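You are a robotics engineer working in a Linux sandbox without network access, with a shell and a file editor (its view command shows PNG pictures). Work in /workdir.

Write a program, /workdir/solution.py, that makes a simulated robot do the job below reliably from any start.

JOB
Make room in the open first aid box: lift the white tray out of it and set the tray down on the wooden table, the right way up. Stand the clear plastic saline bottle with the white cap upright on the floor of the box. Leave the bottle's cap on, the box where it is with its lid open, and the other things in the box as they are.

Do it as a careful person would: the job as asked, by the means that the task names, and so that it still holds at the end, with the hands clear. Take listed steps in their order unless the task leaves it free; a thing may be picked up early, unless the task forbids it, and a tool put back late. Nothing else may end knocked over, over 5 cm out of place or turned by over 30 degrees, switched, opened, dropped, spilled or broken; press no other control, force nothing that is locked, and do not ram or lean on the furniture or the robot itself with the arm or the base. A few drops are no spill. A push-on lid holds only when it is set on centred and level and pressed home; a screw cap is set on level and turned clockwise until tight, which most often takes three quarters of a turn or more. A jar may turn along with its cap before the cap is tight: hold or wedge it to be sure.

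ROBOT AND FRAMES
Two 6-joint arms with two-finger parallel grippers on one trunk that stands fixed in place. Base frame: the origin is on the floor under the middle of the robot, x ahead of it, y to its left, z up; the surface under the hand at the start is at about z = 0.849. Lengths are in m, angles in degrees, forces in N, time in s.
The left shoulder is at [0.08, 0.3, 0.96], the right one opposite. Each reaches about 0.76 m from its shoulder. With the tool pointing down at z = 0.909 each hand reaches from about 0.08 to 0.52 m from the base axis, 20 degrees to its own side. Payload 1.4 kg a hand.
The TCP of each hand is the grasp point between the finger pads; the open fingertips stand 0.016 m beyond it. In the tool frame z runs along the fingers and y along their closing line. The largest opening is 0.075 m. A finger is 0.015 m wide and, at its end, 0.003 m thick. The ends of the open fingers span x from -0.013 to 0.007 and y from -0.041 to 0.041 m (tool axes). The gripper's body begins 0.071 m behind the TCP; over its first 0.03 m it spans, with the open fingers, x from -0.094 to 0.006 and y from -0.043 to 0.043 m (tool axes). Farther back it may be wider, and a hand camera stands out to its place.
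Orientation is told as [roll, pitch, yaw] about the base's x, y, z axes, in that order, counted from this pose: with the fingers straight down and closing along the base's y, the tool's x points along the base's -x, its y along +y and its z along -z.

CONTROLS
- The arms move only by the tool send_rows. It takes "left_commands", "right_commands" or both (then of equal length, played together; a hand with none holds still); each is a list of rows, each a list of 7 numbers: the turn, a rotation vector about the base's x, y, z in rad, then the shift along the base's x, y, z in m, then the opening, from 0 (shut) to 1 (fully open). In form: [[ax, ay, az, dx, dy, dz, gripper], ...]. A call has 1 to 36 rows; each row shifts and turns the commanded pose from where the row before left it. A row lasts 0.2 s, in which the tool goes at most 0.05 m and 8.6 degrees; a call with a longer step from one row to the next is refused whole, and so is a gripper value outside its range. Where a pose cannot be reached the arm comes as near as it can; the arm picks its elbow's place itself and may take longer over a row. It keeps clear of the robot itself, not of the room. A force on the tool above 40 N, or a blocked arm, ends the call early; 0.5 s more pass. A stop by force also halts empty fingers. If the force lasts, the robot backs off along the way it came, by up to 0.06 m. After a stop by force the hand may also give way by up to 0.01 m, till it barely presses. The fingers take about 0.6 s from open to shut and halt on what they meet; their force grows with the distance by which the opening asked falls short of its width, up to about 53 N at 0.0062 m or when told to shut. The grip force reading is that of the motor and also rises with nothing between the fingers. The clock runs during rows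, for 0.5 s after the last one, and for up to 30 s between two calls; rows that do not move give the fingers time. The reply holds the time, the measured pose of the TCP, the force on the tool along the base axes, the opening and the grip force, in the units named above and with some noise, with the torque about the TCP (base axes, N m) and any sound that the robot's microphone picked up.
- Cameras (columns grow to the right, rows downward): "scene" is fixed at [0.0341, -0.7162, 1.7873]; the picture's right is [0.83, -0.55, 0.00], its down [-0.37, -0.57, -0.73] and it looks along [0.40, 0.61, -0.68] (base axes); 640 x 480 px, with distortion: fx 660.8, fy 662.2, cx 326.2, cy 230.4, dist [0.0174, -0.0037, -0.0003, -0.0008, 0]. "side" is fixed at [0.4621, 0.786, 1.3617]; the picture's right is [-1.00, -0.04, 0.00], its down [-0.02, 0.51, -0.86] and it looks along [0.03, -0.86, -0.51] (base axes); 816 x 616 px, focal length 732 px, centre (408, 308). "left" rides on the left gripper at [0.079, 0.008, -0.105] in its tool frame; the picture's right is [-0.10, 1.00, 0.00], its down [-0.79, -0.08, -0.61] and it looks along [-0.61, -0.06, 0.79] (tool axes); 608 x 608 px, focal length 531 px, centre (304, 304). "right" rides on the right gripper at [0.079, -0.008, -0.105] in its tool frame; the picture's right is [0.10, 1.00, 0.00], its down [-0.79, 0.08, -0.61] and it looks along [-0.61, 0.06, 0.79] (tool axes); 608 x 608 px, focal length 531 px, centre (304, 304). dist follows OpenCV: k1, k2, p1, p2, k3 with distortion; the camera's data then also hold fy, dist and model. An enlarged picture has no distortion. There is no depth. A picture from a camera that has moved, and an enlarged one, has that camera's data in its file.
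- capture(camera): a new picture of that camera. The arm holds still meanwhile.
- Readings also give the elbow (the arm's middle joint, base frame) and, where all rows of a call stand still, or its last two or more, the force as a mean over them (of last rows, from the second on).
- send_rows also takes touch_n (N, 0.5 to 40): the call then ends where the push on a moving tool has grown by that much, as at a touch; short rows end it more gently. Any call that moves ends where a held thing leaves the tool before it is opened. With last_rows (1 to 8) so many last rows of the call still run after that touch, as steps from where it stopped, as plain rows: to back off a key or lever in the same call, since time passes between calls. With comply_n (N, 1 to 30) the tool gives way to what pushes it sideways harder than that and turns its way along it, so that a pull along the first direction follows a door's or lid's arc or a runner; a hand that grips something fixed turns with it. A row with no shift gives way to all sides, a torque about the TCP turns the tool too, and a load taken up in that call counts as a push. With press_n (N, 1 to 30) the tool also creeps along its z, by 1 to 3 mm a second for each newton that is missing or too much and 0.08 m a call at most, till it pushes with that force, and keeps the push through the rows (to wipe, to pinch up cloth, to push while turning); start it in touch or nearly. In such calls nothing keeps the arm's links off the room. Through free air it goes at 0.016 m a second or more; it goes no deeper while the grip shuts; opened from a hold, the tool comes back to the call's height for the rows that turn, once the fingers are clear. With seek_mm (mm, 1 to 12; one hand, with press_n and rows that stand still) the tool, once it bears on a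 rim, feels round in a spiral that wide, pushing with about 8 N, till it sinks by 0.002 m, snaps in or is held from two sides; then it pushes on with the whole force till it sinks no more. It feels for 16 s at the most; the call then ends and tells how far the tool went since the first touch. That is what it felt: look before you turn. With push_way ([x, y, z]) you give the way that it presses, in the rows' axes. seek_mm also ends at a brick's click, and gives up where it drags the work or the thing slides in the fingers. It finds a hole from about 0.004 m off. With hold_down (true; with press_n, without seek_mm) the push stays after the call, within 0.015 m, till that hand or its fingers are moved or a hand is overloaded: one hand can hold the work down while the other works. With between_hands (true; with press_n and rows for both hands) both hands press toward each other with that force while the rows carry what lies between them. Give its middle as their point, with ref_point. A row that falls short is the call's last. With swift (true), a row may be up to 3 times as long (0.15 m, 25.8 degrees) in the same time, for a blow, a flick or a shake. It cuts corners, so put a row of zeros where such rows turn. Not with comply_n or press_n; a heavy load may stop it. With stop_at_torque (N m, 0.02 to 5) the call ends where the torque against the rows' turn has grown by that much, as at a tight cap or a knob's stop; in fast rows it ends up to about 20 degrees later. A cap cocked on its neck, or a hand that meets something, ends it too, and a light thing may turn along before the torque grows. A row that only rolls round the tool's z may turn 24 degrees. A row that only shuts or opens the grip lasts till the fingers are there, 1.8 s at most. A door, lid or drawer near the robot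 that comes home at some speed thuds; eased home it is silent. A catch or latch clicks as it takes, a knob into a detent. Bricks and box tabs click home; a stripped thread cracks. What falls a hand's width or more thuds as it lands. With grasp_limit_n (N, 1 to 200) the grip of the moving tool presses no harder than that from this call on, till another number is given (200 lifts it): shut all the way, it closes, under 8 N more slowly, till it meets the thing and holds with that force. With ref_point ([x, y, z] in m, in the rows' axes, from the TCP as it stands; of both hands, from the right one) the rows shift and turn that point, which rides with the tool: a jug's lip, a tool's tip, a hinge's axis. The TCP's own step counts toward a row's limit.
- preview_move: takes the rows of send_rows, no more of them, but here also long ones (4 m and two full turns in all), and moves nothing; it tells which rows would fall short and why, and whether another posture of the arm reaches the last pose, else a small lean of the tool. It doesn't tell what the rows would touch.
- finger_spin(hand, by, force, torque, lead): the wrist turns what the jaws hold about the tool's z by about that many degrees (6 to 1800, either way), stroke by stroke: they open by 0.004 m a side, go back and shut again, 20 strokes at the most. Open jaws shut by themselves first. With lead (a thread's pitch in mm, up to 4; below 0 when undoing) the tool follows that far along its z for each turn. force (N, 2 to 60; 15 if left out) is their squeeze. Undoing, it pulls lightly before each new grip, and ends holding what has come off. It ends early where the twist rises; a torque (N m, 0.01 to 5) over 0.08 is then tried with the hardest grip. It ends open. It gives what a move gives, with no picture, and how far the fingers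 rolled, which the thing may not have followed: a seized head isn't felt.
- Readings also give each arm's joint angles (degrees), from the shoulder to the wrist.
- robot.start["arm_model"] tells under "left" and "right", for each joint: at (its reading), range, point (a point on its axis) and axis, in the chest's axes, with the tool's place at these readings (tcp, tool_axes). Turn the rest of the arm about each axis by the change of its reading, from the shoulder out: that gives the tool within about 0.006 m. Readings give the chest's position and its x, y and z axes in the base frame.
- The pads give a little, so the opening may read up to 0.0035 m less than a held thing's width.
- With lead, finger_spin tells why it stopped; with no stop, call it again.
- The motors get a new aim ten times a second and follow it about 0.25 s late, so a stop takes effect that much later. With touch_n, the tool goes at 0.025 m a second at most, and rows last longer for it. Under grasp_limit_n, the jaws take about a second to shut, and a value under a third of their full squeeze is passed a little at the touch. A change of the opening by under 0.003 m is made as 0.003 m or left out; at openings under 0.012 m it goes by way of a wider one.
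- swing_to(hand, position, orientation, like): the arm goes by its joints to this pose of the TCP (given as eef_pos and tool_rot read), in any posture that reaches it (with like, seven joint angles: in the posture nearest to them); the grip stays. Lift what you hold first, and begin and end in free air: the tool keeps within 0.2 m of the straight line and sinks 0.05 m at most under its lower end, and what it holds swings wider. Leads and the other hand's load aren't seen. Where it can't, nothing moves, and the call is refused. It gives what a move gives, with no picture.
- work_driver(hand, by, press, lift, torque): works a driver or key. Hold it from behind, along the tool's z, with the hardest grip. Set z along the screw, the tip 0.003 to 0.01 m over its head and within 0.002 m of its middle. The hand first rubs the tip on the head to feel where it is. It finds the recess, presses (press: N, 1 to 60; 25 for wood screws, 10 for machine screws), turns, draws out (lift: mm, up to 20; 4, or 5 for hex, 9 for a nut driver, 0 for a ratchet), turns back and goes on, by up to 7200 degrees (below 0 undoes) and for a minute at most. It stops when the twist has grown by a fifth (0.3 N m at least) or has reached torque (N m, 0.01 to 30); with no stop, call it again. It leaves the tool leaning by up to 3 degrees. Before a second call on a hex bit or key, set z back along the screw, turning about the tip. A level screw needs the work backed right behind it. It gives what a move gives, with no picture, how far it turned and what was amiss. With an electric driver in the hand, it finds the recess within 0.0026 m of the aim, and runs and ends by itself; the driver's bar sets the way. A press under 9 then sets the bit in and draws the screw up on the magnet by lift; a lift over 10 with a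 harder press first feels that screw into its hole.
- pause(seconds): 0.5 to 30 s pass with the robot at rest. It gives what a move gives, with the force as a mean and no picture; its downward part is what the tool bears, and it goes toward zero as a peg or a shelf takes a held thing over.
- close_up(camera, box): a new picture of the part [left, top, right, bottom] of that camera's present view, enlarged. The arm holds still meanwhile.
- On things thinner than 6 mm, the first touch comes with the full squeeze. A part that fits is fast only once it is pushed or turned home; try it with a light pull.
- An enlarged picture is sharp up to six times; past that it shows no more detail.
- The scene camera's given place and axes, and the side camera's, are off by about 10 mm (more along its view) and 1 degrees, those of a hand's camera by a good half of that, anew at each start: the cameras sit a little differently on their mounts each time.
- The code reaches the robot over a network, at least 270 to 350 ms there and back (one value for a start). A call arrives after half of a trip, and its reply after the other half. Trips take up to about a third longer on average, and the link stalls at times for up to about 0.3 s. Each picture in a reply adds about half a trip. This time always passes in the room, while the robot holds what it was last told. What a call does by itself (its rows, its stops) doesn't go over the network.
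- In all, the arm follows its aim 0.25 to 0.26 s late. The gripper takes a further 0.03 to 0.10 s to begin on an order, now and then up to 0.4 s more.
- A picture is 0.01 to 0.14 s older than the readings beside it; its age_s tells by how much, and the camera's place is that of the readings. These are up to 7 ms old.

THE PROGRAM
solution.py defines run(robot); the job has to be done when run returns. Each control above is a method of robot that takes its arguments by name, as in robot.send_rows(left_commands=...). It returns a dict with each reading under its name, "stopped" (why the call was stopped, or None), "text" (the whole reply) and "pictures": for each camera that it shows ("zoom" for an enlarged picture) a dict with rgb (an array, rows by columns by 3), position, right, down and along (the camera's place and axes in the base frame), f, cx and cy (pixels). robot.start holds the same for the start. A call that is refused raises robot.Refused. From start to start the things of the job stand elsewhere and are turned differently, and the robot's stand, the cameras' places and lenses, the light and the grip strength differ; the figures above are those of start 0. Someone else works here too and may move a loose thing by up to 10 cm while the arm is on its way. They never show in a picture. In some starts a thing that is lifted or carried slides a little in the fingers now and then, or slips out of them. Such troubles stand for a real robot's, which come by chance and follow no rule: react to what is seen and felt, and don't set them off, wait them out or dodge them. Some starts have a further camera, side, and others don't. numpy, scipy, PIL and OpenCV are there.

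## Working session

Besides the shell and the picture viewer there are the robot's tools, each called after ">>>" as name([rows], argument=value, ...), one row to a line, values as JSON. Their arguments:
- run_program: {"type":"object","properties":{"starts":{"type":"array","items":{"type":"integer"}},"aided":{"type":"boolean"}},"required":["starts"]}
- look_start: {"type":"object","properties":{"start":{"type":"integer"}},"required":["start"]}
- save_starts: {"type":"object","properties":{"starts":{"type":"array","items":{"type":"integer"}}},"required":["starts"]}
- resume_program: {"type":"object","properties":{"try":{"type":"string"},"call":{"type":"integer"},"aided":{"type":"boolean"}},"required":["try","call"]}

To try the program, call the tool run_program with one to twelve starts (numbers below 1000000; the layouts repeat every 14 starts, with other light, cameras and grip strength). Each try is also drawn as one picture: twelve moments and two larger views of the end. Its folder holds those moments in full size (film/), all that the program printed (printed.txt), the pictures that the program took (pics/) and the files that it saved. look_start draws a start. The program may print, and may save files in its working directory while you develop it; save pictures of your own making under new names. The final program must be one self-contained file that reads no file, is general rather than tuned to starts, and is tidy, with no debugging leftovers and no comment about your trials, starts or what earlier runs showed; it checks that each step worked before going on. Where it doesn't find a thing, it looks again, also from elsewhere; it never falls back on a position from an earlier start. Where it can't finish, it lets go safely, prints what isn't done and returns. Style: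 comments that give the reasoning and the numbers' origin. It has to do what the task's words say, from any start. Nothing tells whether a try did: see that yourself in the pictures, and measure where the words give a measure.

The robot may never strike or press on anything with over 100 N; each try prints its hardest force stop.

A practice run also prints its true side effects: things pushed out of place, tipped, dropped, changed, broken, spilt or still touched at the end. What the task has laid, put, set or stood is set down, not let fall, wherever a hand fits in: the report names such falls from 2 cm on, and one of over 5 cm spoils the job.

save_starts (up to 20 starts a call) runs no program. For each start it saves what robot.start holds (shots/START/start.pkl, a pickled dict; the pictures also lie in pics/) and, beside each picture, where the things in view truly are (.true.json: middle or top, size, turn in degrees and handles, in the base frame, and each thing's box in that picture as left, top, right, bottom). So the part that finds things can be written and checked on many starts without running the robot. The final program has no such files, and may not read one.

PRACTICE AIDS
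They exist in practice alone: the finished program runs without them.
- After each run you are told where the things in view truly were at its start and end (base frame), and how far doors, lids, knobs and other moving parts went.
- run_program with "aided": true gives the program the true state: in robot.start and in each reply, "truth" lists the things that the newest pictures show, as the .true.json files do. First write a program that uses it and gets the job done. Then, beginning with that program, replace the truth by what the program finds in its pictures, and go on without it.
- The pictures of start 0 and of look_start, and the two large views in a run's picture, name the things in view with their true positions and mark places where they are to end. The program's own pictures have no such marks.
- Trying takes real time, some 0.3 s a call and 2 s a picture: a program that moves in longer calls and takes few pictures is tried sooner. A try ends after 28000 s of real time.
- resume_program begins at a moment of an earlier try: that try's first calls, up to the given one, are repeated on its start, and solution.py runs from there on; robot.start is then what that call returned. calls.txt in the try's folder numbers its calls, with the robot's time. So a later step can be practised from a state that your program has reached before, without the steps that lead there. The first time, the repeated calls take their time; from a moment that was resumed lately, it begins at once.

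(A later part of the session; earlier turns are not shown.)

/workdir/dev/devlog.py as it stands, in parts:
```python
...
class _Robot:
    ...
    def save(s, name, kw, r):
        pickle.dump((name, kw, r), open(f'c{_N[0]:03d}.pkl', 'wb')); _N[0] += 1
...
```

```bash
cd /workdir && ls dev/src; wc -l dev/src/*; sed -n 1500,2015p solution.py
```

```text
00_doc.py
10_geometry.py
20_shapes.py
30_picture.py
40_arm.py
50_world.py
60_space.py
70_body.py
80_eyes.py
85_plans.py
90_job.py
    15 dev/src/00_doc.py
   109 dev/src/10_geometry.py
   227 dev/src/20_shapes.py
   121 dev/src/30_picture.py
   101 dev/src/40_arm.py
   392 dev/src/50_world.py
   198 dev/src/60_space.py
   161 dev/src/70_body.py
   226 dev/src/80_eyes.py
   193 dev/src/85_plans.py
   272 dev/src/90_job.py
  2015 total

        It may have turned toward hanging, or by as many degrees as it has been pressed round.
        """
        world = self.world
        pictures = [self.picture_of(camera, name) for camera in (hand, *self.body.fixed_cameras)]
        pictures[0] = pictures[0].halved()  # this near, a millimetre is up to nine pixels
        twin = world.twin()
        weights = twin.weigh_all(pictures, name, stray=1)
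        if min(weights) < 0 or sum(weights) < 0.1:
            grip = world.grip(name)
            down, middle = -world.frame(hand)[2, :3], carry(grip, SHAPES[name].MIDDLE)
            swing = pressed or heading((middle[::2] @ down[::2], np.cross(middle, down)[1]))
            frames = [shifted(world.frame(hand) @ pivoted(grip, degrees), -slide * UP)
                      for degrees in np.linspace(0, swing, int(abs(swing) / 8) + 1)
                      for slide in (2 * MM, 10 * MM)]
            if world.adopt(name, list(product(pictures, [hand], frames)), pictures,
                           least=max(1.2 * sum(weights), 0) + 0.03):
                return True
        if sum(weights) >= 0:
            world.become(twin)
        return sum(weights) >= 0

    def survey_table(self):
        """Look down on the table round the box. The views overlap, as each has a spot of glare."""
        world, views = self.world, []
        for x, y in ((0.07, 0.26), (-0.03, 0.2), (-0.12, 0.24), (-0.15, 0), (-0.07, -0.2),
                     (-0.07, -0.33)):
            picture = self.view(carry(world.frame("box"), (x, y, 0)), 0.36)
            if picture:
                views.append((picture,
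                              inv(world.frame("box")) @ world.frame(f"{picture.camera} camera")))
        # Later sights still shift the whole estimate, so the views are tied to the box.
        for picture, camera in views:
            self.space.map_table(picture, world.frame("box") @ camera)
        self.body.park_free_hands()
        self.glance_at_table()

    def glance_at_table(self):
        for camera in self.body.fixed_cameras:
            self.space.map_table(self.body.picture(camera), self.world.frame(f"{camera} camera"))

    def survey_floor(self):
        """Look down into both ends of the box."""
        self.space.floor.mark(covered=True)
        for y in (0.075, -0.075):
            picture = self.view(carry(self.world.frame("box"), (0, y, 0)))
            if picture:
                self.space.map_floor(picture)
        self.body.park_free_hands()


# ----------------------------------------------------------------------------
# Choosing grips and places.
# ----------------------------------------------------------------------------

# A pose in a parent's frame, the height from which to come straight down on it, and the
# fingers' lean once the load stands level there, if it may land tilted.
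Place = namedtuple("Place", "parent frame hover lean", defaults=[None])
Plan = namedtuple("Plan", "name hand grip place")

HOVER = 0.06  # lifts the tray clear of the rim, and a load clear of the clutter


def is_lying(name, frame):
    return name == "bottle" and tilt_of(frame) > 10


def by_the_body(name, grip):
    return name == "bottle" and inv(grip)[2, 3] < 0.1


def landing(name, goal, grip, tilt):
    """The tool's pose when its load rests on a place, tipped forward on the edge of its foot."""
    closing = grip[1, :3]
    edge = np.sign(tilt) * {"tray": 0.07, "bottle": 0.022}[name] * np.cross(closing, UP)
    return goal @ hinge(closing, edge, tilt) @ inv(grip)


class Planner:
    def __init__(self, world, space):
        self.world, self.space = world, space

    def opening(self, name, grip):
        """The fingers' gap for going round a thing."""
        if name == "tray":
            return 0.028  # its narrow compartment is 35 mm wide
        width = 2 * (BOTTLE_RADIUS if by_the_body(name, grip) else CAP_RADIUS)
        # A fallen bottle tends to roll till it touches something, which leaves little room.
        return width + (0.011 if is_lying(name, self.world.frame(name)) else 0.024)

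    def holds(self, hand, name):
        """Ways to hold a thing: the tool's yaw, lean and place on it, and how poor each is."""
        frame = self.world.frame(name)
        if name == "tray":
            # Pinched in the middle of its straight wall, the tray has no wish to turn between
            # the pads. The cross divider takes less reach. The tips stay 4 mm off the floor.
            pinches = (0, WALL_Y), (-12, WALL_Y), (-30, DIVIDER_Y), (-42, DIVIDER_Y)
            for (x, y), lean in product(pinches, range(0, 69, 4)):
                for yaw, way in ((0, 1), (180, -1)):
                    yield yaw, lean, (x * way * MM, y, 23.5 * MM), abs(lean - 25) - 2 * x
            return

        def cap(lean):  # the pad's reach down the cap changes with the lean
            return UP * np.interp(lean, (-90, 30, 60), (0.138, 0.133, 0.129))

        if not is_lying(name, frame):  # only the cap stands out of the box
            toward = heading(frame[:3, :3].T @ (frame[:3, 3] - self.world.arms[hand].base))
            for off, lean in product(range(-40, 41, 20), range(25, 76, 5)):
                yield toward + off, lean, cap(lean), lean
            return
        for roll, way, lean in product(range(-40, 41, 10), (0, 180), range(-140, 141, 10)):
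            yaw = heading(frame[2]) + way + roll
            if -90 <= lean <= 120:  # beyond, the fingers or the camera would touch the body
                yield yaw, lean, cap(lean), abs(roll)
            if -140 <= lean <= -50 or 50 <= lean <= 140:
                for z in (0.06, 0.03):
                    yield yaw, lean, UP * z, abs(roll) + 100

    def grips(self, hand, name):
        """The grips with which the hand can come down on a thing, each with how awkward it is."""
        frame = self.world.frame(name)
        for yaw, lean, at, poor in self.holds(hand, name):
            tool = frame @ pose(tool_axes(yaw, lean), at)
            if is_lying(name, frame):  # if the fingers don't close level, the lower one needs room
                tool = tool @ pose(at=-0.018 * abs(tool[2, 1]) * UP)
            grip = inv(tool) @ frame
            if self.can_descend(hand, name, grip, tool, HOVER):
                wrist = self.world.arms[hand].joints(tool)[4:]
                yield poor + norm(wrist - (90, 0)) / 3, hand, grip

    def can_descend(self, hand, name, grip, tool, hover):
        """Whether the tool can come straight down on a pose, with reach and room to spare."""
        arm = self.world.arms[hand]
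        care = 0.5 if self.world.load(hand) else 1  # a grip turns out a little unlike its plan
        path = [arm.joints(shifted(tool, UP * z), 2 * care) for z in np.linspace(hover, 0, 5)]
        steeper = arm.joints(shifted(tool, UP * hover) @ pose(turn("y", 3 * care)))
        if any(joints is None for joints in (steeper, *path)):
            return False
        # The balls stand 2 mm proud of the fingertips, which has to do for a fallen bottle.
        margin = 0 if is_lying(name, self.world.frame(name)) else 5 * MM * care
        # The top is reached at speed, so it needs more room.
        return all(self.space.clearance(hand, part, self.opening(name, grip), but=[name]) > least
                   for part, least in ((path[:1], 3 * margin), (path[1:], margin)))

    def first_served(self, hand, name, grip, places, may_pivot=True):
        """The first of the places on which the hand can set a thing that it holds so.

        On the table, the thing may land on an edge and be turned level between the pads.
        """
        held = lean_of(grip)
        for place in places:
            if is_lying(name, place.frame) != by_the_body(name, grip):
                continue
            goal, yaws, leans = self.world.frame(place.parent) @ place.frame, [0], [held]
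            if name == "bottle":  # it is round, so the hand may come from where it likes
                natural = (heading(goal[:3, 3] - self.world.arms[hand].base)
                           - heading((goal @ inv(grip))[:3, 1]) + 90)
                yaws = [natural + yaw for yaw in sorted(range(-180, 180, 20), key=abs)]
            stands_free = place.parent == "table" and not is_lying(name, place.frame)
            if may_pivot and stands_free:
                leans += sorted(range(20, 49, 7), key=lambda lean: abs(lean - held))
            for lean, yaw in product(leans, yaws):
                about = pose(turn("z", yaw))
                first = landing(name, goal @ about, grip, held - lean)
                last = goal @ about @ inv(pivoted(grip, lean - held))
                if (self.can_descend(hand, name, grip, first, place.hover)
                        and self.can_descend(hand, name, grip, last, 0.03)):
                    return Place(place.parent, place.frame @ about, place.hover,
                                 lean if stands_free else None)
        return None

    def plan(self, name, places):
        """A hand and a grip that serve both the thing and the best place they can, or None."""
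        frame = self.world.frame(name)
        options = sorted((option for hand in HANDS for option in self.grips(hand, name)),
                         key=lambda option: option[0])
        good = [option for option in options if option[0] < options[0][0] + 45]
        # A good grip counts for more than a good place.
        for some, may_pivot in ((good, tilt_of(frame) > 10), (options, False), (good, True)):
            for place, (_, hand, grip) in product(places, some):
                if self.first_served(hand, name, grip, [place], may_pivot):
                    return Plan(name, hand, grip, place)
        return None

    def table_room(self, name):
        """For each cell of the table, the distance to the nearest thing but this one."""
        surface = self.space.table
        points = carry(self.world.frame("table"), surface.points)
        # The higher layer is for the box, which is widest at its rim.
        layers = [self.space.things_distance(points + UP * z, [name]) for z in (0.02, 0.11)]
        return np.min([surface.room.ravel(), *layers], axis=0)

    def is_free(self, name, place):
        """Whether a place on the table is still bare."""
        under = SHAPES[name].distance(carry(inv(place.frame), self.space.table.points + 0.02 * UP))
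        return self.table_room(name)[under < MM].min() > 5 * MM

    def table_places(self, name, near, spare=0.01, reserved=None):
        """Places with that much bare table all round, the roomiest and nearest first."""
        surface, room = self.space.table, self.table_room(name)
        if reserved:
            room = np.minimum(room, Tray.distance(carry(inv(reserved.frame), surface.points)) / 2)
        room = room.reshape(surface.room.shape).astype(np.float32)
        points = carry(self.world.frame("table"), surface.points).reshape(*room.shape, 3)
        reach = np.min([norm(points - arm.base, axis=2) for arm in self.world.arms.values()], 0)
        ticks = np.arange(-20, 21) * surface.cell
        patch = np.stack(np.meshgrid(ticks, ticks, 0.02, indexing="ij"), -1)[:, :, 0]
        sample, ranked = (np.indices(room.shape) % 5 == 0).all(0), []
        ways, far = [(yaw, pose()) for yaw in range(-180, 180, 10)], norm(points - near, axis=2)
        if name == "bottle":  # upright, or else laid with its cap toward the robot
            laid = pose(turn("y", -90), (BOTTLE_HEIGHT / 2, 0, BOTTLE_RADIUS))
            ways = [(0, pose()), *((yaw, laid) for yaw in range(-60, 61, 30))]
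            # It could topple off the table, so its own height from the edge is worth a longer way.
            inward = np.cumsum(np.maximum.accumulate(surface.bare), axis=0) * surface.cell
            far -= 2 * np.minimum(inward, BOTTLE_HEIGHT)
        for yaw, attitude in ways:
            attitude = pose(turn("z", yaw)) @ attitude
            footprint = SHAPES[name].distance(carry(inv(attitude), patch)) < MM
            around = cv2.erode(room, footprint.astype(np.uint8))
            # A millimetre of room is worth 3 cm of way or 20 degrees of turning.
            merit = np.minimum(around, 0.028) - far / 30 - abs(yaw) / 20 * MM
            peaks = merit == ndimage.maximum_filter(merit, 3)
            for cell in np.flatnonzero((peaks | sample) & (around > spare) & (reach < 0.68)):
                hover = HOVER if around.flat[cell] > self.space.MARGIN else BOTTLE_HEIGHT + 0.015
                ranked.append((merit.flat[cell],
                               Place("table", shifted(attitude, surface.points[cell]), hover)))
        return [place for _, place in sorted(ranked, key=lambda entry: -entry[0])]

    def floor_places(self):
        """Places for the bottle on the box's bare floor, the roomiest first."""
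        floor = self.space.floor
        room = ndimage.gaussian_filter(floor.room, 2).ravel()
        return [Place("box", pose(at=floor.points[cell]), BOX_RIM + 0.022)
                for cell in np.argsort(-room)[:40:4] if floor.room.flat[cell] > BOTTLE_RADIUS]

    def place_without_bottle(self):
        """Where the tray could go if the bottle were not in the way, or None."""
        world = self.world
        link = world.links.pop("bottle")
        plan = self.plan("tray", self.table_places("tray", world.frame("tray")[:3, 3]))
        world.links["bottle"] = link
        return plan and plan.place


# ----------------------------------------------------------------------------
# The job.
# ----------------------------------------------------------------------------

class Job:
    # The gaps that the fingers read on a 2 mm wall, and on the 28 mm cap or the 49 mm body.
    HELD = {"tray": (1 * MM, 6 * MM), "bottle": (22 * MM, 54 * MM)}

    def __init__(self, robot):
        self.world = World(robot.start)
        self.space = Space(self.world)
        self.body = Body(robot, self.world, self.space)
        self.eyes = Eyes(self.world, self.space, self.body)
        self.planner = Planner(self.world, self.space)
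        self.plan = None  # the move under way
        for hand in HANDS:
            self.world.sight_fingers(Picture(hand, robot.start["pictures"][hand]))

    # -- handling

    def pick(self):
        world, body = self.world, self.body
        name, hand, grip, _ = self.plan

        def tool(above):
            return shifted(world.frame(name) @ inv(grip), UP * above)

        self.eyes.calibrate(hand)
        body.fingers(hand, self.planner.opening(name, grip))
        body.travel(hand, body.posture(hand, tool(HOVER)))
        # Look before every stage: the thing may have been moved meanwhile.
        for above, below in ((HOVER, 0.03), (0.03, 0), (0, 0)):
            before = tool(0)[:3, 3]
            by_hand = self.eyes.look(hand, name)
            seen = by_hand or self.eyes.confirm(name)
            if seen is None and above:  # at the last, the hand's camera sees too little of it
                seen = by_hand
            if seen is False or norm(tool(0)[:3, 3] - before) > 0.008 + above / 4:
                world.forget(name)
                raise Trouble(f"the {name} is not where it was")
            body.move(hand, tool(above), within=3 * MM + above / 20)
            body.move(hand, tool(below), within=2.5 * MM + below / 20)
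        to_hang = is_lying(name, world.frame(name)) and not by_the_body(name, grip)
        body.fingers(hand, 0, body.LIGHT if to_hang else body.FIRM)
        if not self.holds(hand, name):
            raise Trouble(f"the fingers missed the {name}")
        away = np.zeros(3)
        if (name, world.parent(name)) == ("tray", "box"):  # off the box's end wall
            away = -6 * MM * world.frame(name)[:3, 1]
        world.take(hand, name, inv(grip)[:3, 3])
        if to_hang:  # raised by its cap, it turns between the pads till it hangs
            body.trace(hand, self.space.way_up(hand, world.joints(hand), 0.12), 0.006)
            body.fingers(hand, 0, body.FIRM)
        else:
            body.move(hand, shifted(world.frame(hand), UP * HOVER + away), pace=0.005)

    def holds(self, hand, name):
        """Whether the fingers have shut on something of this thing's width."""
        arm, (least, most) = self.world.arms[hand], self.HELD[name]
        for _ in range(3):
            if (arm.read_gap(self.world.reading) > least
                    and arm.read_squeeze(self.world.reading) < self.body.squeeze[hand] / 3):
                self.body.fingers(hand, 0)  # they are still closing
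        return least < arm.read_gap(self.world.reading) < most

    def check_load(self, hand, name, pressed=0):
        """Feel that the thing is still in the fingers, and see how it sits there now."""
        if not self.holds(hand, name):
            raise Trouble(f"the {name} has left the fingers")
        if not self.eyes.see_load(hand, name, pressed):
            raise Trouble(f"the {name} is not seen in the fingers")

    def places_for(self, name):
        """The planned place, and others in case the grip has slid or the place is taken."""
        planner, planned = self.planner, self.plan.place
        near = (self.world.frame(planned.parent) @ planned.frame)[:3, 3]
        if planned.parent == "box":
            yield from planner.floor_places()
            near = self.handy_spot()
        elif planner.is_free(name, planned):
            yield planned
        yield from planner.table_places(name, near)

    def check_place(self, name, place):
        """Make sure that nothing has been moved while the load was on its way."""
        for other in self.world.things():
            if other != name and self.eyes.confirm(other) is False:
                self.world.forget(other)
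                raise Trouble(f"the {other} is not where it was")
        if place.parent == "table":
            self.eyes.glance_at_table()
            if not self.planner.is_free(name, place):
                raise Trouble(f"the place for the {name} is taken")

    def tilt_at(self, place):
        """How far the load will be tipped when it lands. The hand makes up for a little."""
        if place.lean is None:
            return 0
        tilt = lean_of(self.world.grip(self.plan.name)) - place.lean
        return tilt if abs(tilt) > 4 else 0

    def tool_over(self, place, above, levelled=0):
        """The tool's pose with the load so high over a place, and that part of its tilt undone."""
        name, tilt = self.plan.name, self.tilt_at(place)
        goal = shifted(self.world.frame(place.parent) @ place.frame, UP * above)
        grip = pivoted(self.world.grip(name), -levelled * tilt)
        return landing(name, goal, grip, (1 - levelled) * tilt)

    def put_down(self):
        world, body = self.world, self.body
        name, hand = self.plan[:2]
        self.check_load(hand, name)
        place = self.planner.first_served(hand, name, world.grip(name), self.places_for(name))
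        if place is None:
            raise Trouble(f"no place for the {name} is within reach")
        body.travel(hand, body.posture(hand, self.tool_over(place, place.hover)))
        heights = [place.hover, *(z for z in (0.085, 0.04, 0.012) if z < place.hover - 0.03)]
        for above, below in zip(heights, heights[1:] + [0.01]):
            self.check_load(hand, name)
            if above == place.hover:
                self.check_place(name, place)
            if norm(step_between(world.frame(hand), self.tool_over(place, above))[3:]) > 0.03:
                raise Trouble(f"the {name} has slid so far that its way must be planned anew")
            body.move(hand, self.tool_over(place, above), within=5 * MM)
            body.move(hand, self.tool_over(place, below), within=4 * MM + below / 20, pace=0.006)
        self.settle(place)
        self.let_go(hand)
        if is_lying(name, place.frame):  # it may roll
            world.forget(name)
        else:
            world.release(name, place.parent)
            self.eyes.fallen.discard(name)
        body.rise(hand)

    def let_go(self, hand):
        self.body.fingers(hand, self.world.arms[hand].read_gap(self.world.reading) + 0.018)

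    def settle(self, place):
        """Lower the load the last centimetre, till it rests level on its place."""
        world, body = self.world, self.body
        name, hand = self.plan[:2]
        # Joint friction swamps the force reading at such small loads, so the touch is told
        # from the hand staying behind its aim. The soft arm then presses with a newton or two.
        for depth in (0.006, 0.01, 0.014, 0.018):
            path = [self.tool_over(place, -depth, part) for part in np.linspace(0, 1, 9)]
            body.straight(hand, path[0], 0.002, touching=True)
            tilt = self.tilt_at(place)
            if tilt:
                body.fingers(hand, 0, body.LIGHT)
                body.trace(hand, [body.posture(hand, tool) for tool in path], 0.004, touching=True)
                body.fingers(hand, 0, body.FIRM)
            behind = world.frame(hand)[2, 3] - path[-1][2, 3]
            self.check_load(hand, name, pressed=-tilt)
            rest = inv(world.frame(place.parent) @ place.frame) @ world.frame(name)
            if behind > 0.004 and rest[2, 3] < 0.012 and tilt_of(rest) < 6:
                return
        raise Trouble(f"the {name} has not come to rest on its place")

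    # -- what to do next

    def tray_is_out(self):
        return self.world.parent("tray") == "table" and "tray" not in self.eyes.fallen

    def bottle_is_in(self):
        return self.world.parent("bottle") == "box" and "bottle" not in self.eyes.fallen

    def plan_tray(self):
        """Take the tray to the table; where there is no room for it, make some first."""
        planner, world = self.planner, self.world
        self.eyes.survey_table()
        for spare in (0.022, 0.014):  # the soft arm misses its aim by some millimetres
            places = planner.table_places("tray", world.frame("tray")[:3, 3], spare)
            plan = planner.plan("tray", places)
            if plan:
                return plan
        if world.parent("tray") == "table":
            print("The tray has fallen onto the table, and can't be taken up to be set down.")
            self.eyes.fallen.discard("tray")
            return self.plan_bottle()
        reserved = planner.place_without_bottle()
        return reserved and planner.plan("bottle", planner.table_places(
            "bottle", self.handy_spot(), reserved=reserved))

    def plan_bottle(self):
        """Take the bottle to the box; if no one grip serves both ends, stand it nearer first."""
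        planner = self.planner
        self.eyes.glance_at_table()
        plan = None
        if tilt_of(self.world.frame("bottle")) < 10:
            self.eyes.survey_floor()
            plan = planner.plan("bottle", planner.floor_places())
        return plan or planner.plan(
            "bottle", planner.table_places("bottle", self.handy_spot(), spare=0.02))

    def handy_spot(self):
        """A point that the arm nearer the box reaches with ease, toward the other arm."""
        box = self.world.frame("box")[:3, 3]
        arm = min(self.world.arms.values(), key=lambda arm: norm(arm.base - box))
        return arm.base + turn("z", -40 * arm.side) @ (0.45, 0, 0)

    def step(self):
        """See how things stand, and make the move that comes next. True if none is left."""
        world = self.world
        for hand in HANDS:
            self.get_clear(hand)
        self.body.park_free_hands()
        holding = any(world.load(hand) for hand in HANDS)
        for name in SHAPES:
            if not holding or name not in world.things():
                self.eyes.locate(name)
                self.body.park_free_hands()
        for name in ("tray", "bottle"):
            self.space.map_under(name)
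        if not holding:
            if self.tray_is_out() and self.bottle_is_in():
                return True
            self.plan = self.plan_bottle() if self.tray_is_out() else self.plan_tray()
            if self.plan is None:
                raise Trouble("no grip and place go together")
            self.pick()
        self.put_down()
        return False

    def get_clear(self, hand):
        """From wherever a hand has stopped: settle what it holds, and raise it."""
        world, body, name = self.world, self.body, self.world.load(hand)
        if name and not self.holds(hand, name):
            world.forget(name)
            self.eyes.fallen.add(name)
        if not world.load(hand) and body.gap[hand] == 0:
            self.let_go(hand)
        if not body.is_parked(hand):
            body.rise(hand)

    def lower_to_rest(self, hand):
        """Go straight down till the hand stays behind its aim."""
        aim = self.world.frame(hand)
        while aim[2, 3] > self.world.frame("table")[2, 3]:
            aim = shifted(aim, -0.01 * UP)
            if self.body.straight(hand, aim, 0.004, touching=True)[5] < -0.01:
                return

    def give_up(self):
        """Set down what is still held, take the hands away, and tell what isn't done."""
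        for hand in HANDS:
            if self.world.load(hand):
                with suppress(Trouble):
                    self.lower_to_rest(hand)
                self.world.forget(self.world.load(hand))
            with suppress(Trouble):
                self.get_clear(hand)
                self.body.park(hand)
        if not self.tray_is_out():
            print("Not done: the tray has not been seen standing on the table.")
        if not self.bottle_is_in():
            print("Not done: the bottle has not been seen standing in the box.")


def run(robot):
    job, troubles = Job(robot), Counter()
    for _ in range(20):  # the job takes three steps; the others are for troubles
        try:
            if job.step():
                print("Done: the tray is on the table and the bottle stands in the box.")
                return
            troubles.clear()
        except Trouble as trouble:
            print(f"Trouble: {trouble}.")
            troubles[str(trouble)] += 1
            if troubles[str(trouble)] == 4:  # with no headway between, that is no longer chance
                break
    job.give_up()
```

```bash
cd /workdir/runs/022_start85 && python -c "
from PIL import Image, ImageDraw
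import glob
names=['062_left','066_left','067_zoom','068_zoom','072_left','073_zoom','074_zoom','080_zoom','081_zoom','085_left','086_zoom','087_zoom']
W=400
im=Image.new('RGB',(W*4,W*3))
for i,n in enumerate(names):
    p=Image.open(f'pics/{n}.png').convert('RGB'); p.thumbnail((W,W)); ImageDraw.Draw(p).text((4,4),n,fill=(255,255,0)); im.paste(p,(W*(i%4),W*(i//4)))
im.save('/tmp/a.png')
names=['115_left','117_left','120_left','123_left','124_zoom','125_zoom','128_zoom','129_zoom','139_zoom','140_zoom','143_zoom','144_zoom']
im=Image.new('RGB',(W*4,W*3))
for i,n in enumerate(names):
    p=Image.open(f'pics/{n}.png').convert('RGB'); p.thumbnail((W,W)); ImageDraw.Draw(p).text((4,4),n,fill=(255,255,0)); im.paste(p,(W*(i%4),W*(i//4)))
im.save('/tmp/b.png')
"; ls film; cd ..; grep -l "left the tool" */printed.txt | wc -l; ls
```

```text
00_0s.png
01_23s.png
02_44s.png
03_76s.png
04_100s.png
05_125s.png
06_155s.png
07_212s.png
08_247s.png
09_299s.png
10_348s.png
11_424s.png
20
002_start5
003_start0
003_start5
005_start0
006_start0
007_start0
007_start1
007_start5
008_start1
008_start2
008_start3
008_start5
008_start6
008_start7
009_start10
009_start11
009_start12
009_start13
009_start2
009_start3
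009_start4
009_start5
009_start8
009_start9
010_start12
010_start13
010_start2
010_start4
010_start7
010_start8
011_start14
011_start15
011_start19
011_start20
011_start23
011_start25
012_start34
012_start35
012_start36
012_start37
012_start38
012_start39
012_start40
012_start41
012_start42
012_start43
012_start44
012_start45
013_start37
013_start38
013_start44
013_start46
013_start47
013_start48
013_start49
013_start50
013_start51
013_start52
013_start53
013_start54
014_start12
014_start13
014_start20
014_start7
015_start0
015_start10
015_start3
015_start4
015_start6
015_start8
016_start0
016_start3
016_start37
016_start4
016_start46
016_start6
017_start55
017_start56
017_start57
017_start58
017_start59
017_start60
017_start61
017_start62
017_start63
017_start64
017_start65
017_start66
018_start55
018_start56
018_start58
018_start61
018_start65
018_start66
019_start67
019_start68
019_start69
019_start70
019_start71
019_start72
019_start73
019_start74
019_start75
019_start76
019_start77
019_start78
020_start70
020_start73
020_start74
020_start75
020_start76
020_start78
021_start67
021_start68
021_start72
021_start76
021_start77
022_start79
022_start80
022_start81
022_start82
022_start83
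022_start84
022_start85
022_start86
022_start87
022_start88
022_start89
022_start90
```

View /tmp/a.png

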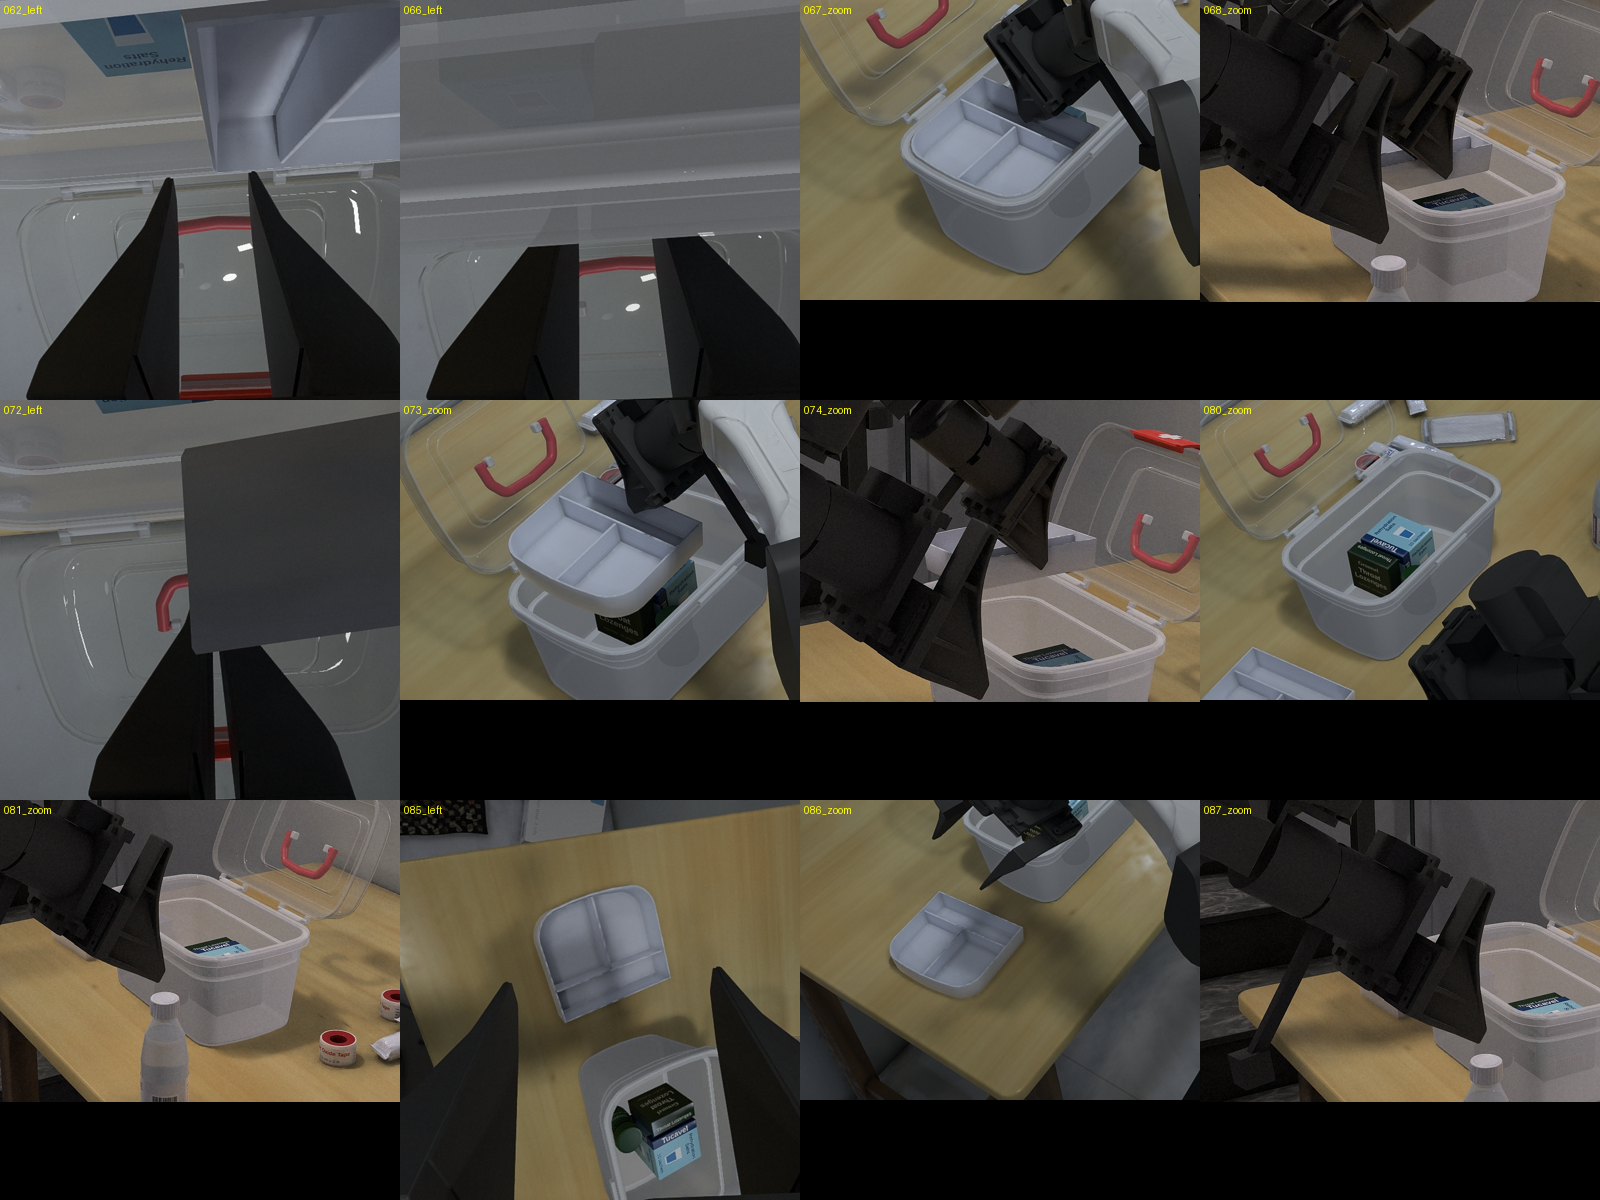

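View /tmp/b.png

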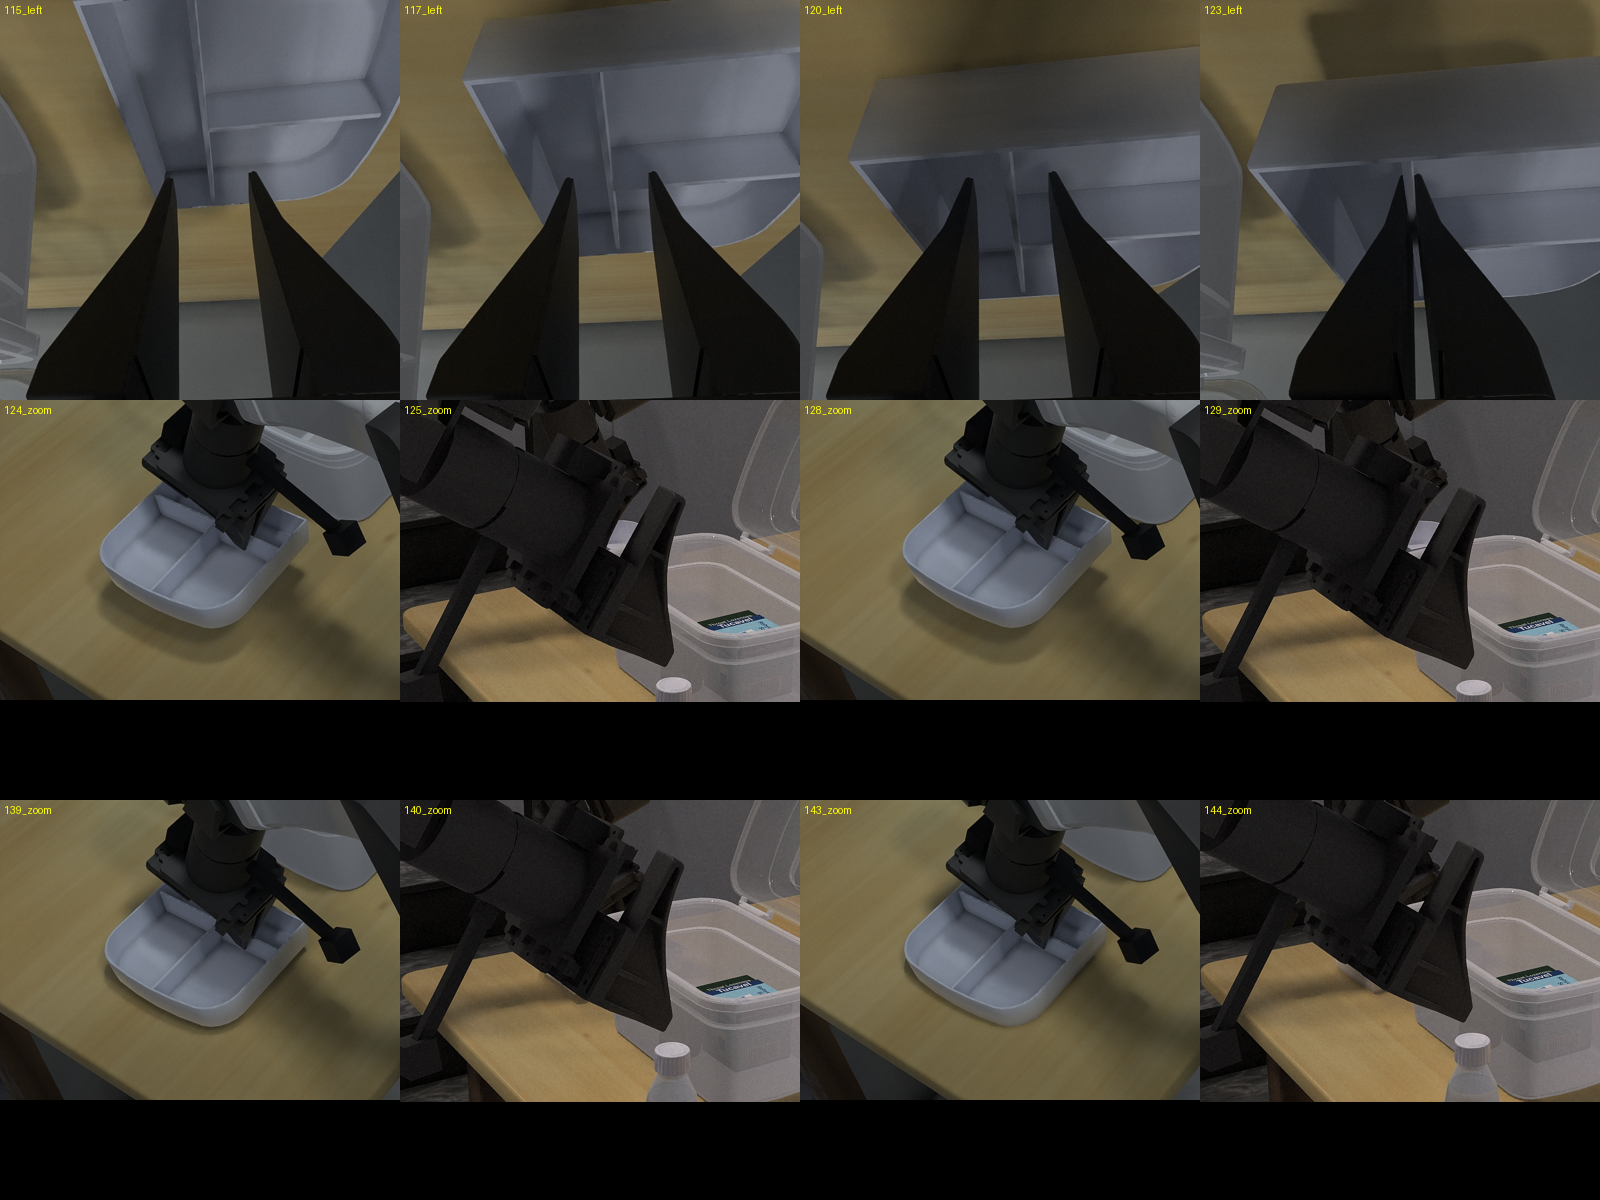

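```bash
cd /workdir/runs && for f in $(grep -l "left the tool" */printed.txt); do echo "== $f"; grep -n -B2 "left the tool" $f | cut -c1-200 | head -12; done 2>/dev/null | head -150
```

```text
== 008_start7/printed.txt
17-  File "solution.py", line 1013, in play
18-    raise Trouble(reply["stopped"])
19:<run_path>.Trouble: stopped in row 1 (right hand): the held thing left the tool; the commanded pose is now the measured one
== 009_start12/printed.txt
1:Trouble: stopped in row 11 (left hand): the held thing left the tool; the commanded pose is now the measured one.
== 009_start13/printed.txt
1:Trouble: stopped in row 15 (left hand): the held thing left the tool; the commanded pose is now the measured one.
== 010_start12/printed.txt
1-Trouble: the left arm has no free way.
2-touch 0.006 5.3 [4.2 3.1 0.5] 0.9
3:Trouble: stopped in row 8 (right hand): the held thing left the tool; the commanded pose is now the measured one.
== 010_start7/printed.txt
1-touch 0.006 8.5 [ 3.4 -1.5 -0.9] 0.4
2:Trouble: stopped in row 15 (left hand): the held thing left the tool; the commanded pose is now the measured one.
== 011_start20/printed.txt
3-touch 0.006 1.2 [-6.  -0.8 -0.9] 9.0
4-touch 0.01 6.1 [4.  5.8 0.2] 0.1
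5:Trouble: stopped in row 10 (left hand): the held thing left the tool; the commanded pose is now the measured one.
== 015_start4/printed.txt
2-Trouble: the tray has left the fingers.
3-touch 0.006 13.1 [ 6.2 -0.5  6.3] 1.7
4:Trouble: stopped in row 8 (left hand): the held thing left the tool; the commanded pose is now the measured one.
== 015_start8/printed.txt
4-injected drop of bottle
5-Trouble: the bottle has left the fingers.
6:Trouble: stopped in row 11 (left hand): the held thing left the tool; the commanded pose is now the measured one.
== 016_start4/printed.txt
1-touch 0.006 9.3 [7.9 2.6 4.1] 0.8
2:Trouble: stopped in row 9 (left hand): the held thing left the tool; the commanded pose is now the measured one.
== 017_start61/printed.txt
1-touch 0.006 8.3 [-0.9  2.2  3. ] 0.7
2:Trouble: stopped in row 9 (left hand): the held thing left the tool; the commanded pose is now the measured one.
== 017_start63/printed.txt
1-touch 0.006 4.6 [ 1.5 -0.2 -1.2] 0.5
2:Trouble: stopped in row 10 (left hand): the held thing left the tool; the commanded pose is now the measured one.
3-touch 0.006 4.4 [-4.7  0.8 -1.1] 0.1
4:Trouble: stopped in row 11 (left hand): the held thing left the tool; the commanded pose is now the measured one.
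== 017_start65/printed.txt
1-touch 0.006 6.1 [2.3 0.5 0.9] 0.5
2:Trouble: stopped in row 10 (left hand): the held thing left the tool; the commanded pose is now the measured one.
3:Trouble: stopped in row 10 (left hand): the held thing left the tool; the commanded pose is now the measured one.
4:Trouble: stopped in row 13 (right hand): the held thing left the tool; the commanded pose is now the measured one.
== 018_start56/printed.txt
1-injected wrong belief [-0.5 23.5  0. ]
2:Trouble: stopped in row 8 (left hand): the held thing left the tool; the commanded pose is now the measured one.
3:Trouble: stopped in row 8 (right hand): the held thing left the tool; the commanded pose is now the measured one.
4:Trouble: stopped in row 4 (right hand): the held thing left the tool; the commanded pose is now the measured one.
5:Trouble: stopped in row 8 (left hand): the held thing left the tool; the commanded pose is now the measured one.
== 018_start61/printed.txt
1-injected wrong belief [-35.1 -36.4   0. ]
2-Trouble: the bottle is not where it was.
3:Trouble: stopped in row 11 (left hand): the held thing left the tool; the commanded pose is now the measured one.
4:Trouble: stopped in row 10 (left hand): the held thing left the tool; the commanded pose is now the measured one.
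== 019_start74/printed.txt
1:Trouble: stopped in row 12 (left hand): the held thing left the tool; the commanded pose is now the measured one.
2-Trouble: the bottle has slid so far that its way must be planned anew.
3:Trouble: stopped in row 14 (left hand): the held thing left the tool; the commanded pose is now the measured one.
== 020_start70/printed.txt
1:Trouble: stopped in row 7 (left hand): the held thing left the tool; the commanded pose is now the measured one.
== 020_start74/printed.txt
1-injected drop of bottle
2-Trouble: the bottle has left the fingers.
3:Trouble: stopped in row 15 (left hand): the held thing left the tool; the commanded pose is now the measured one.
== 021_start68/printed.txt
1-injected drop of bottle
2-Trouble: the bottle has left the fingers.
3:Trouble: stopped in row 12 (right hand): the held thing left the tool; the commanded pose is now the measured one.
4:Trouble: stopped in row 15 (right hand): the held thing left the tool; the commanded pose is now the measured one.
== 022_start83/printed.txt
1:Trouble: stopped in row 10 (left hand): the held thing left the tool; the commanded pose is now the measured one.
== 022_start85/printed.txt
1:Trouble: stopped in row 16 (left hand): the held thing left the tool; the commanded pose is now the measured one.
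```

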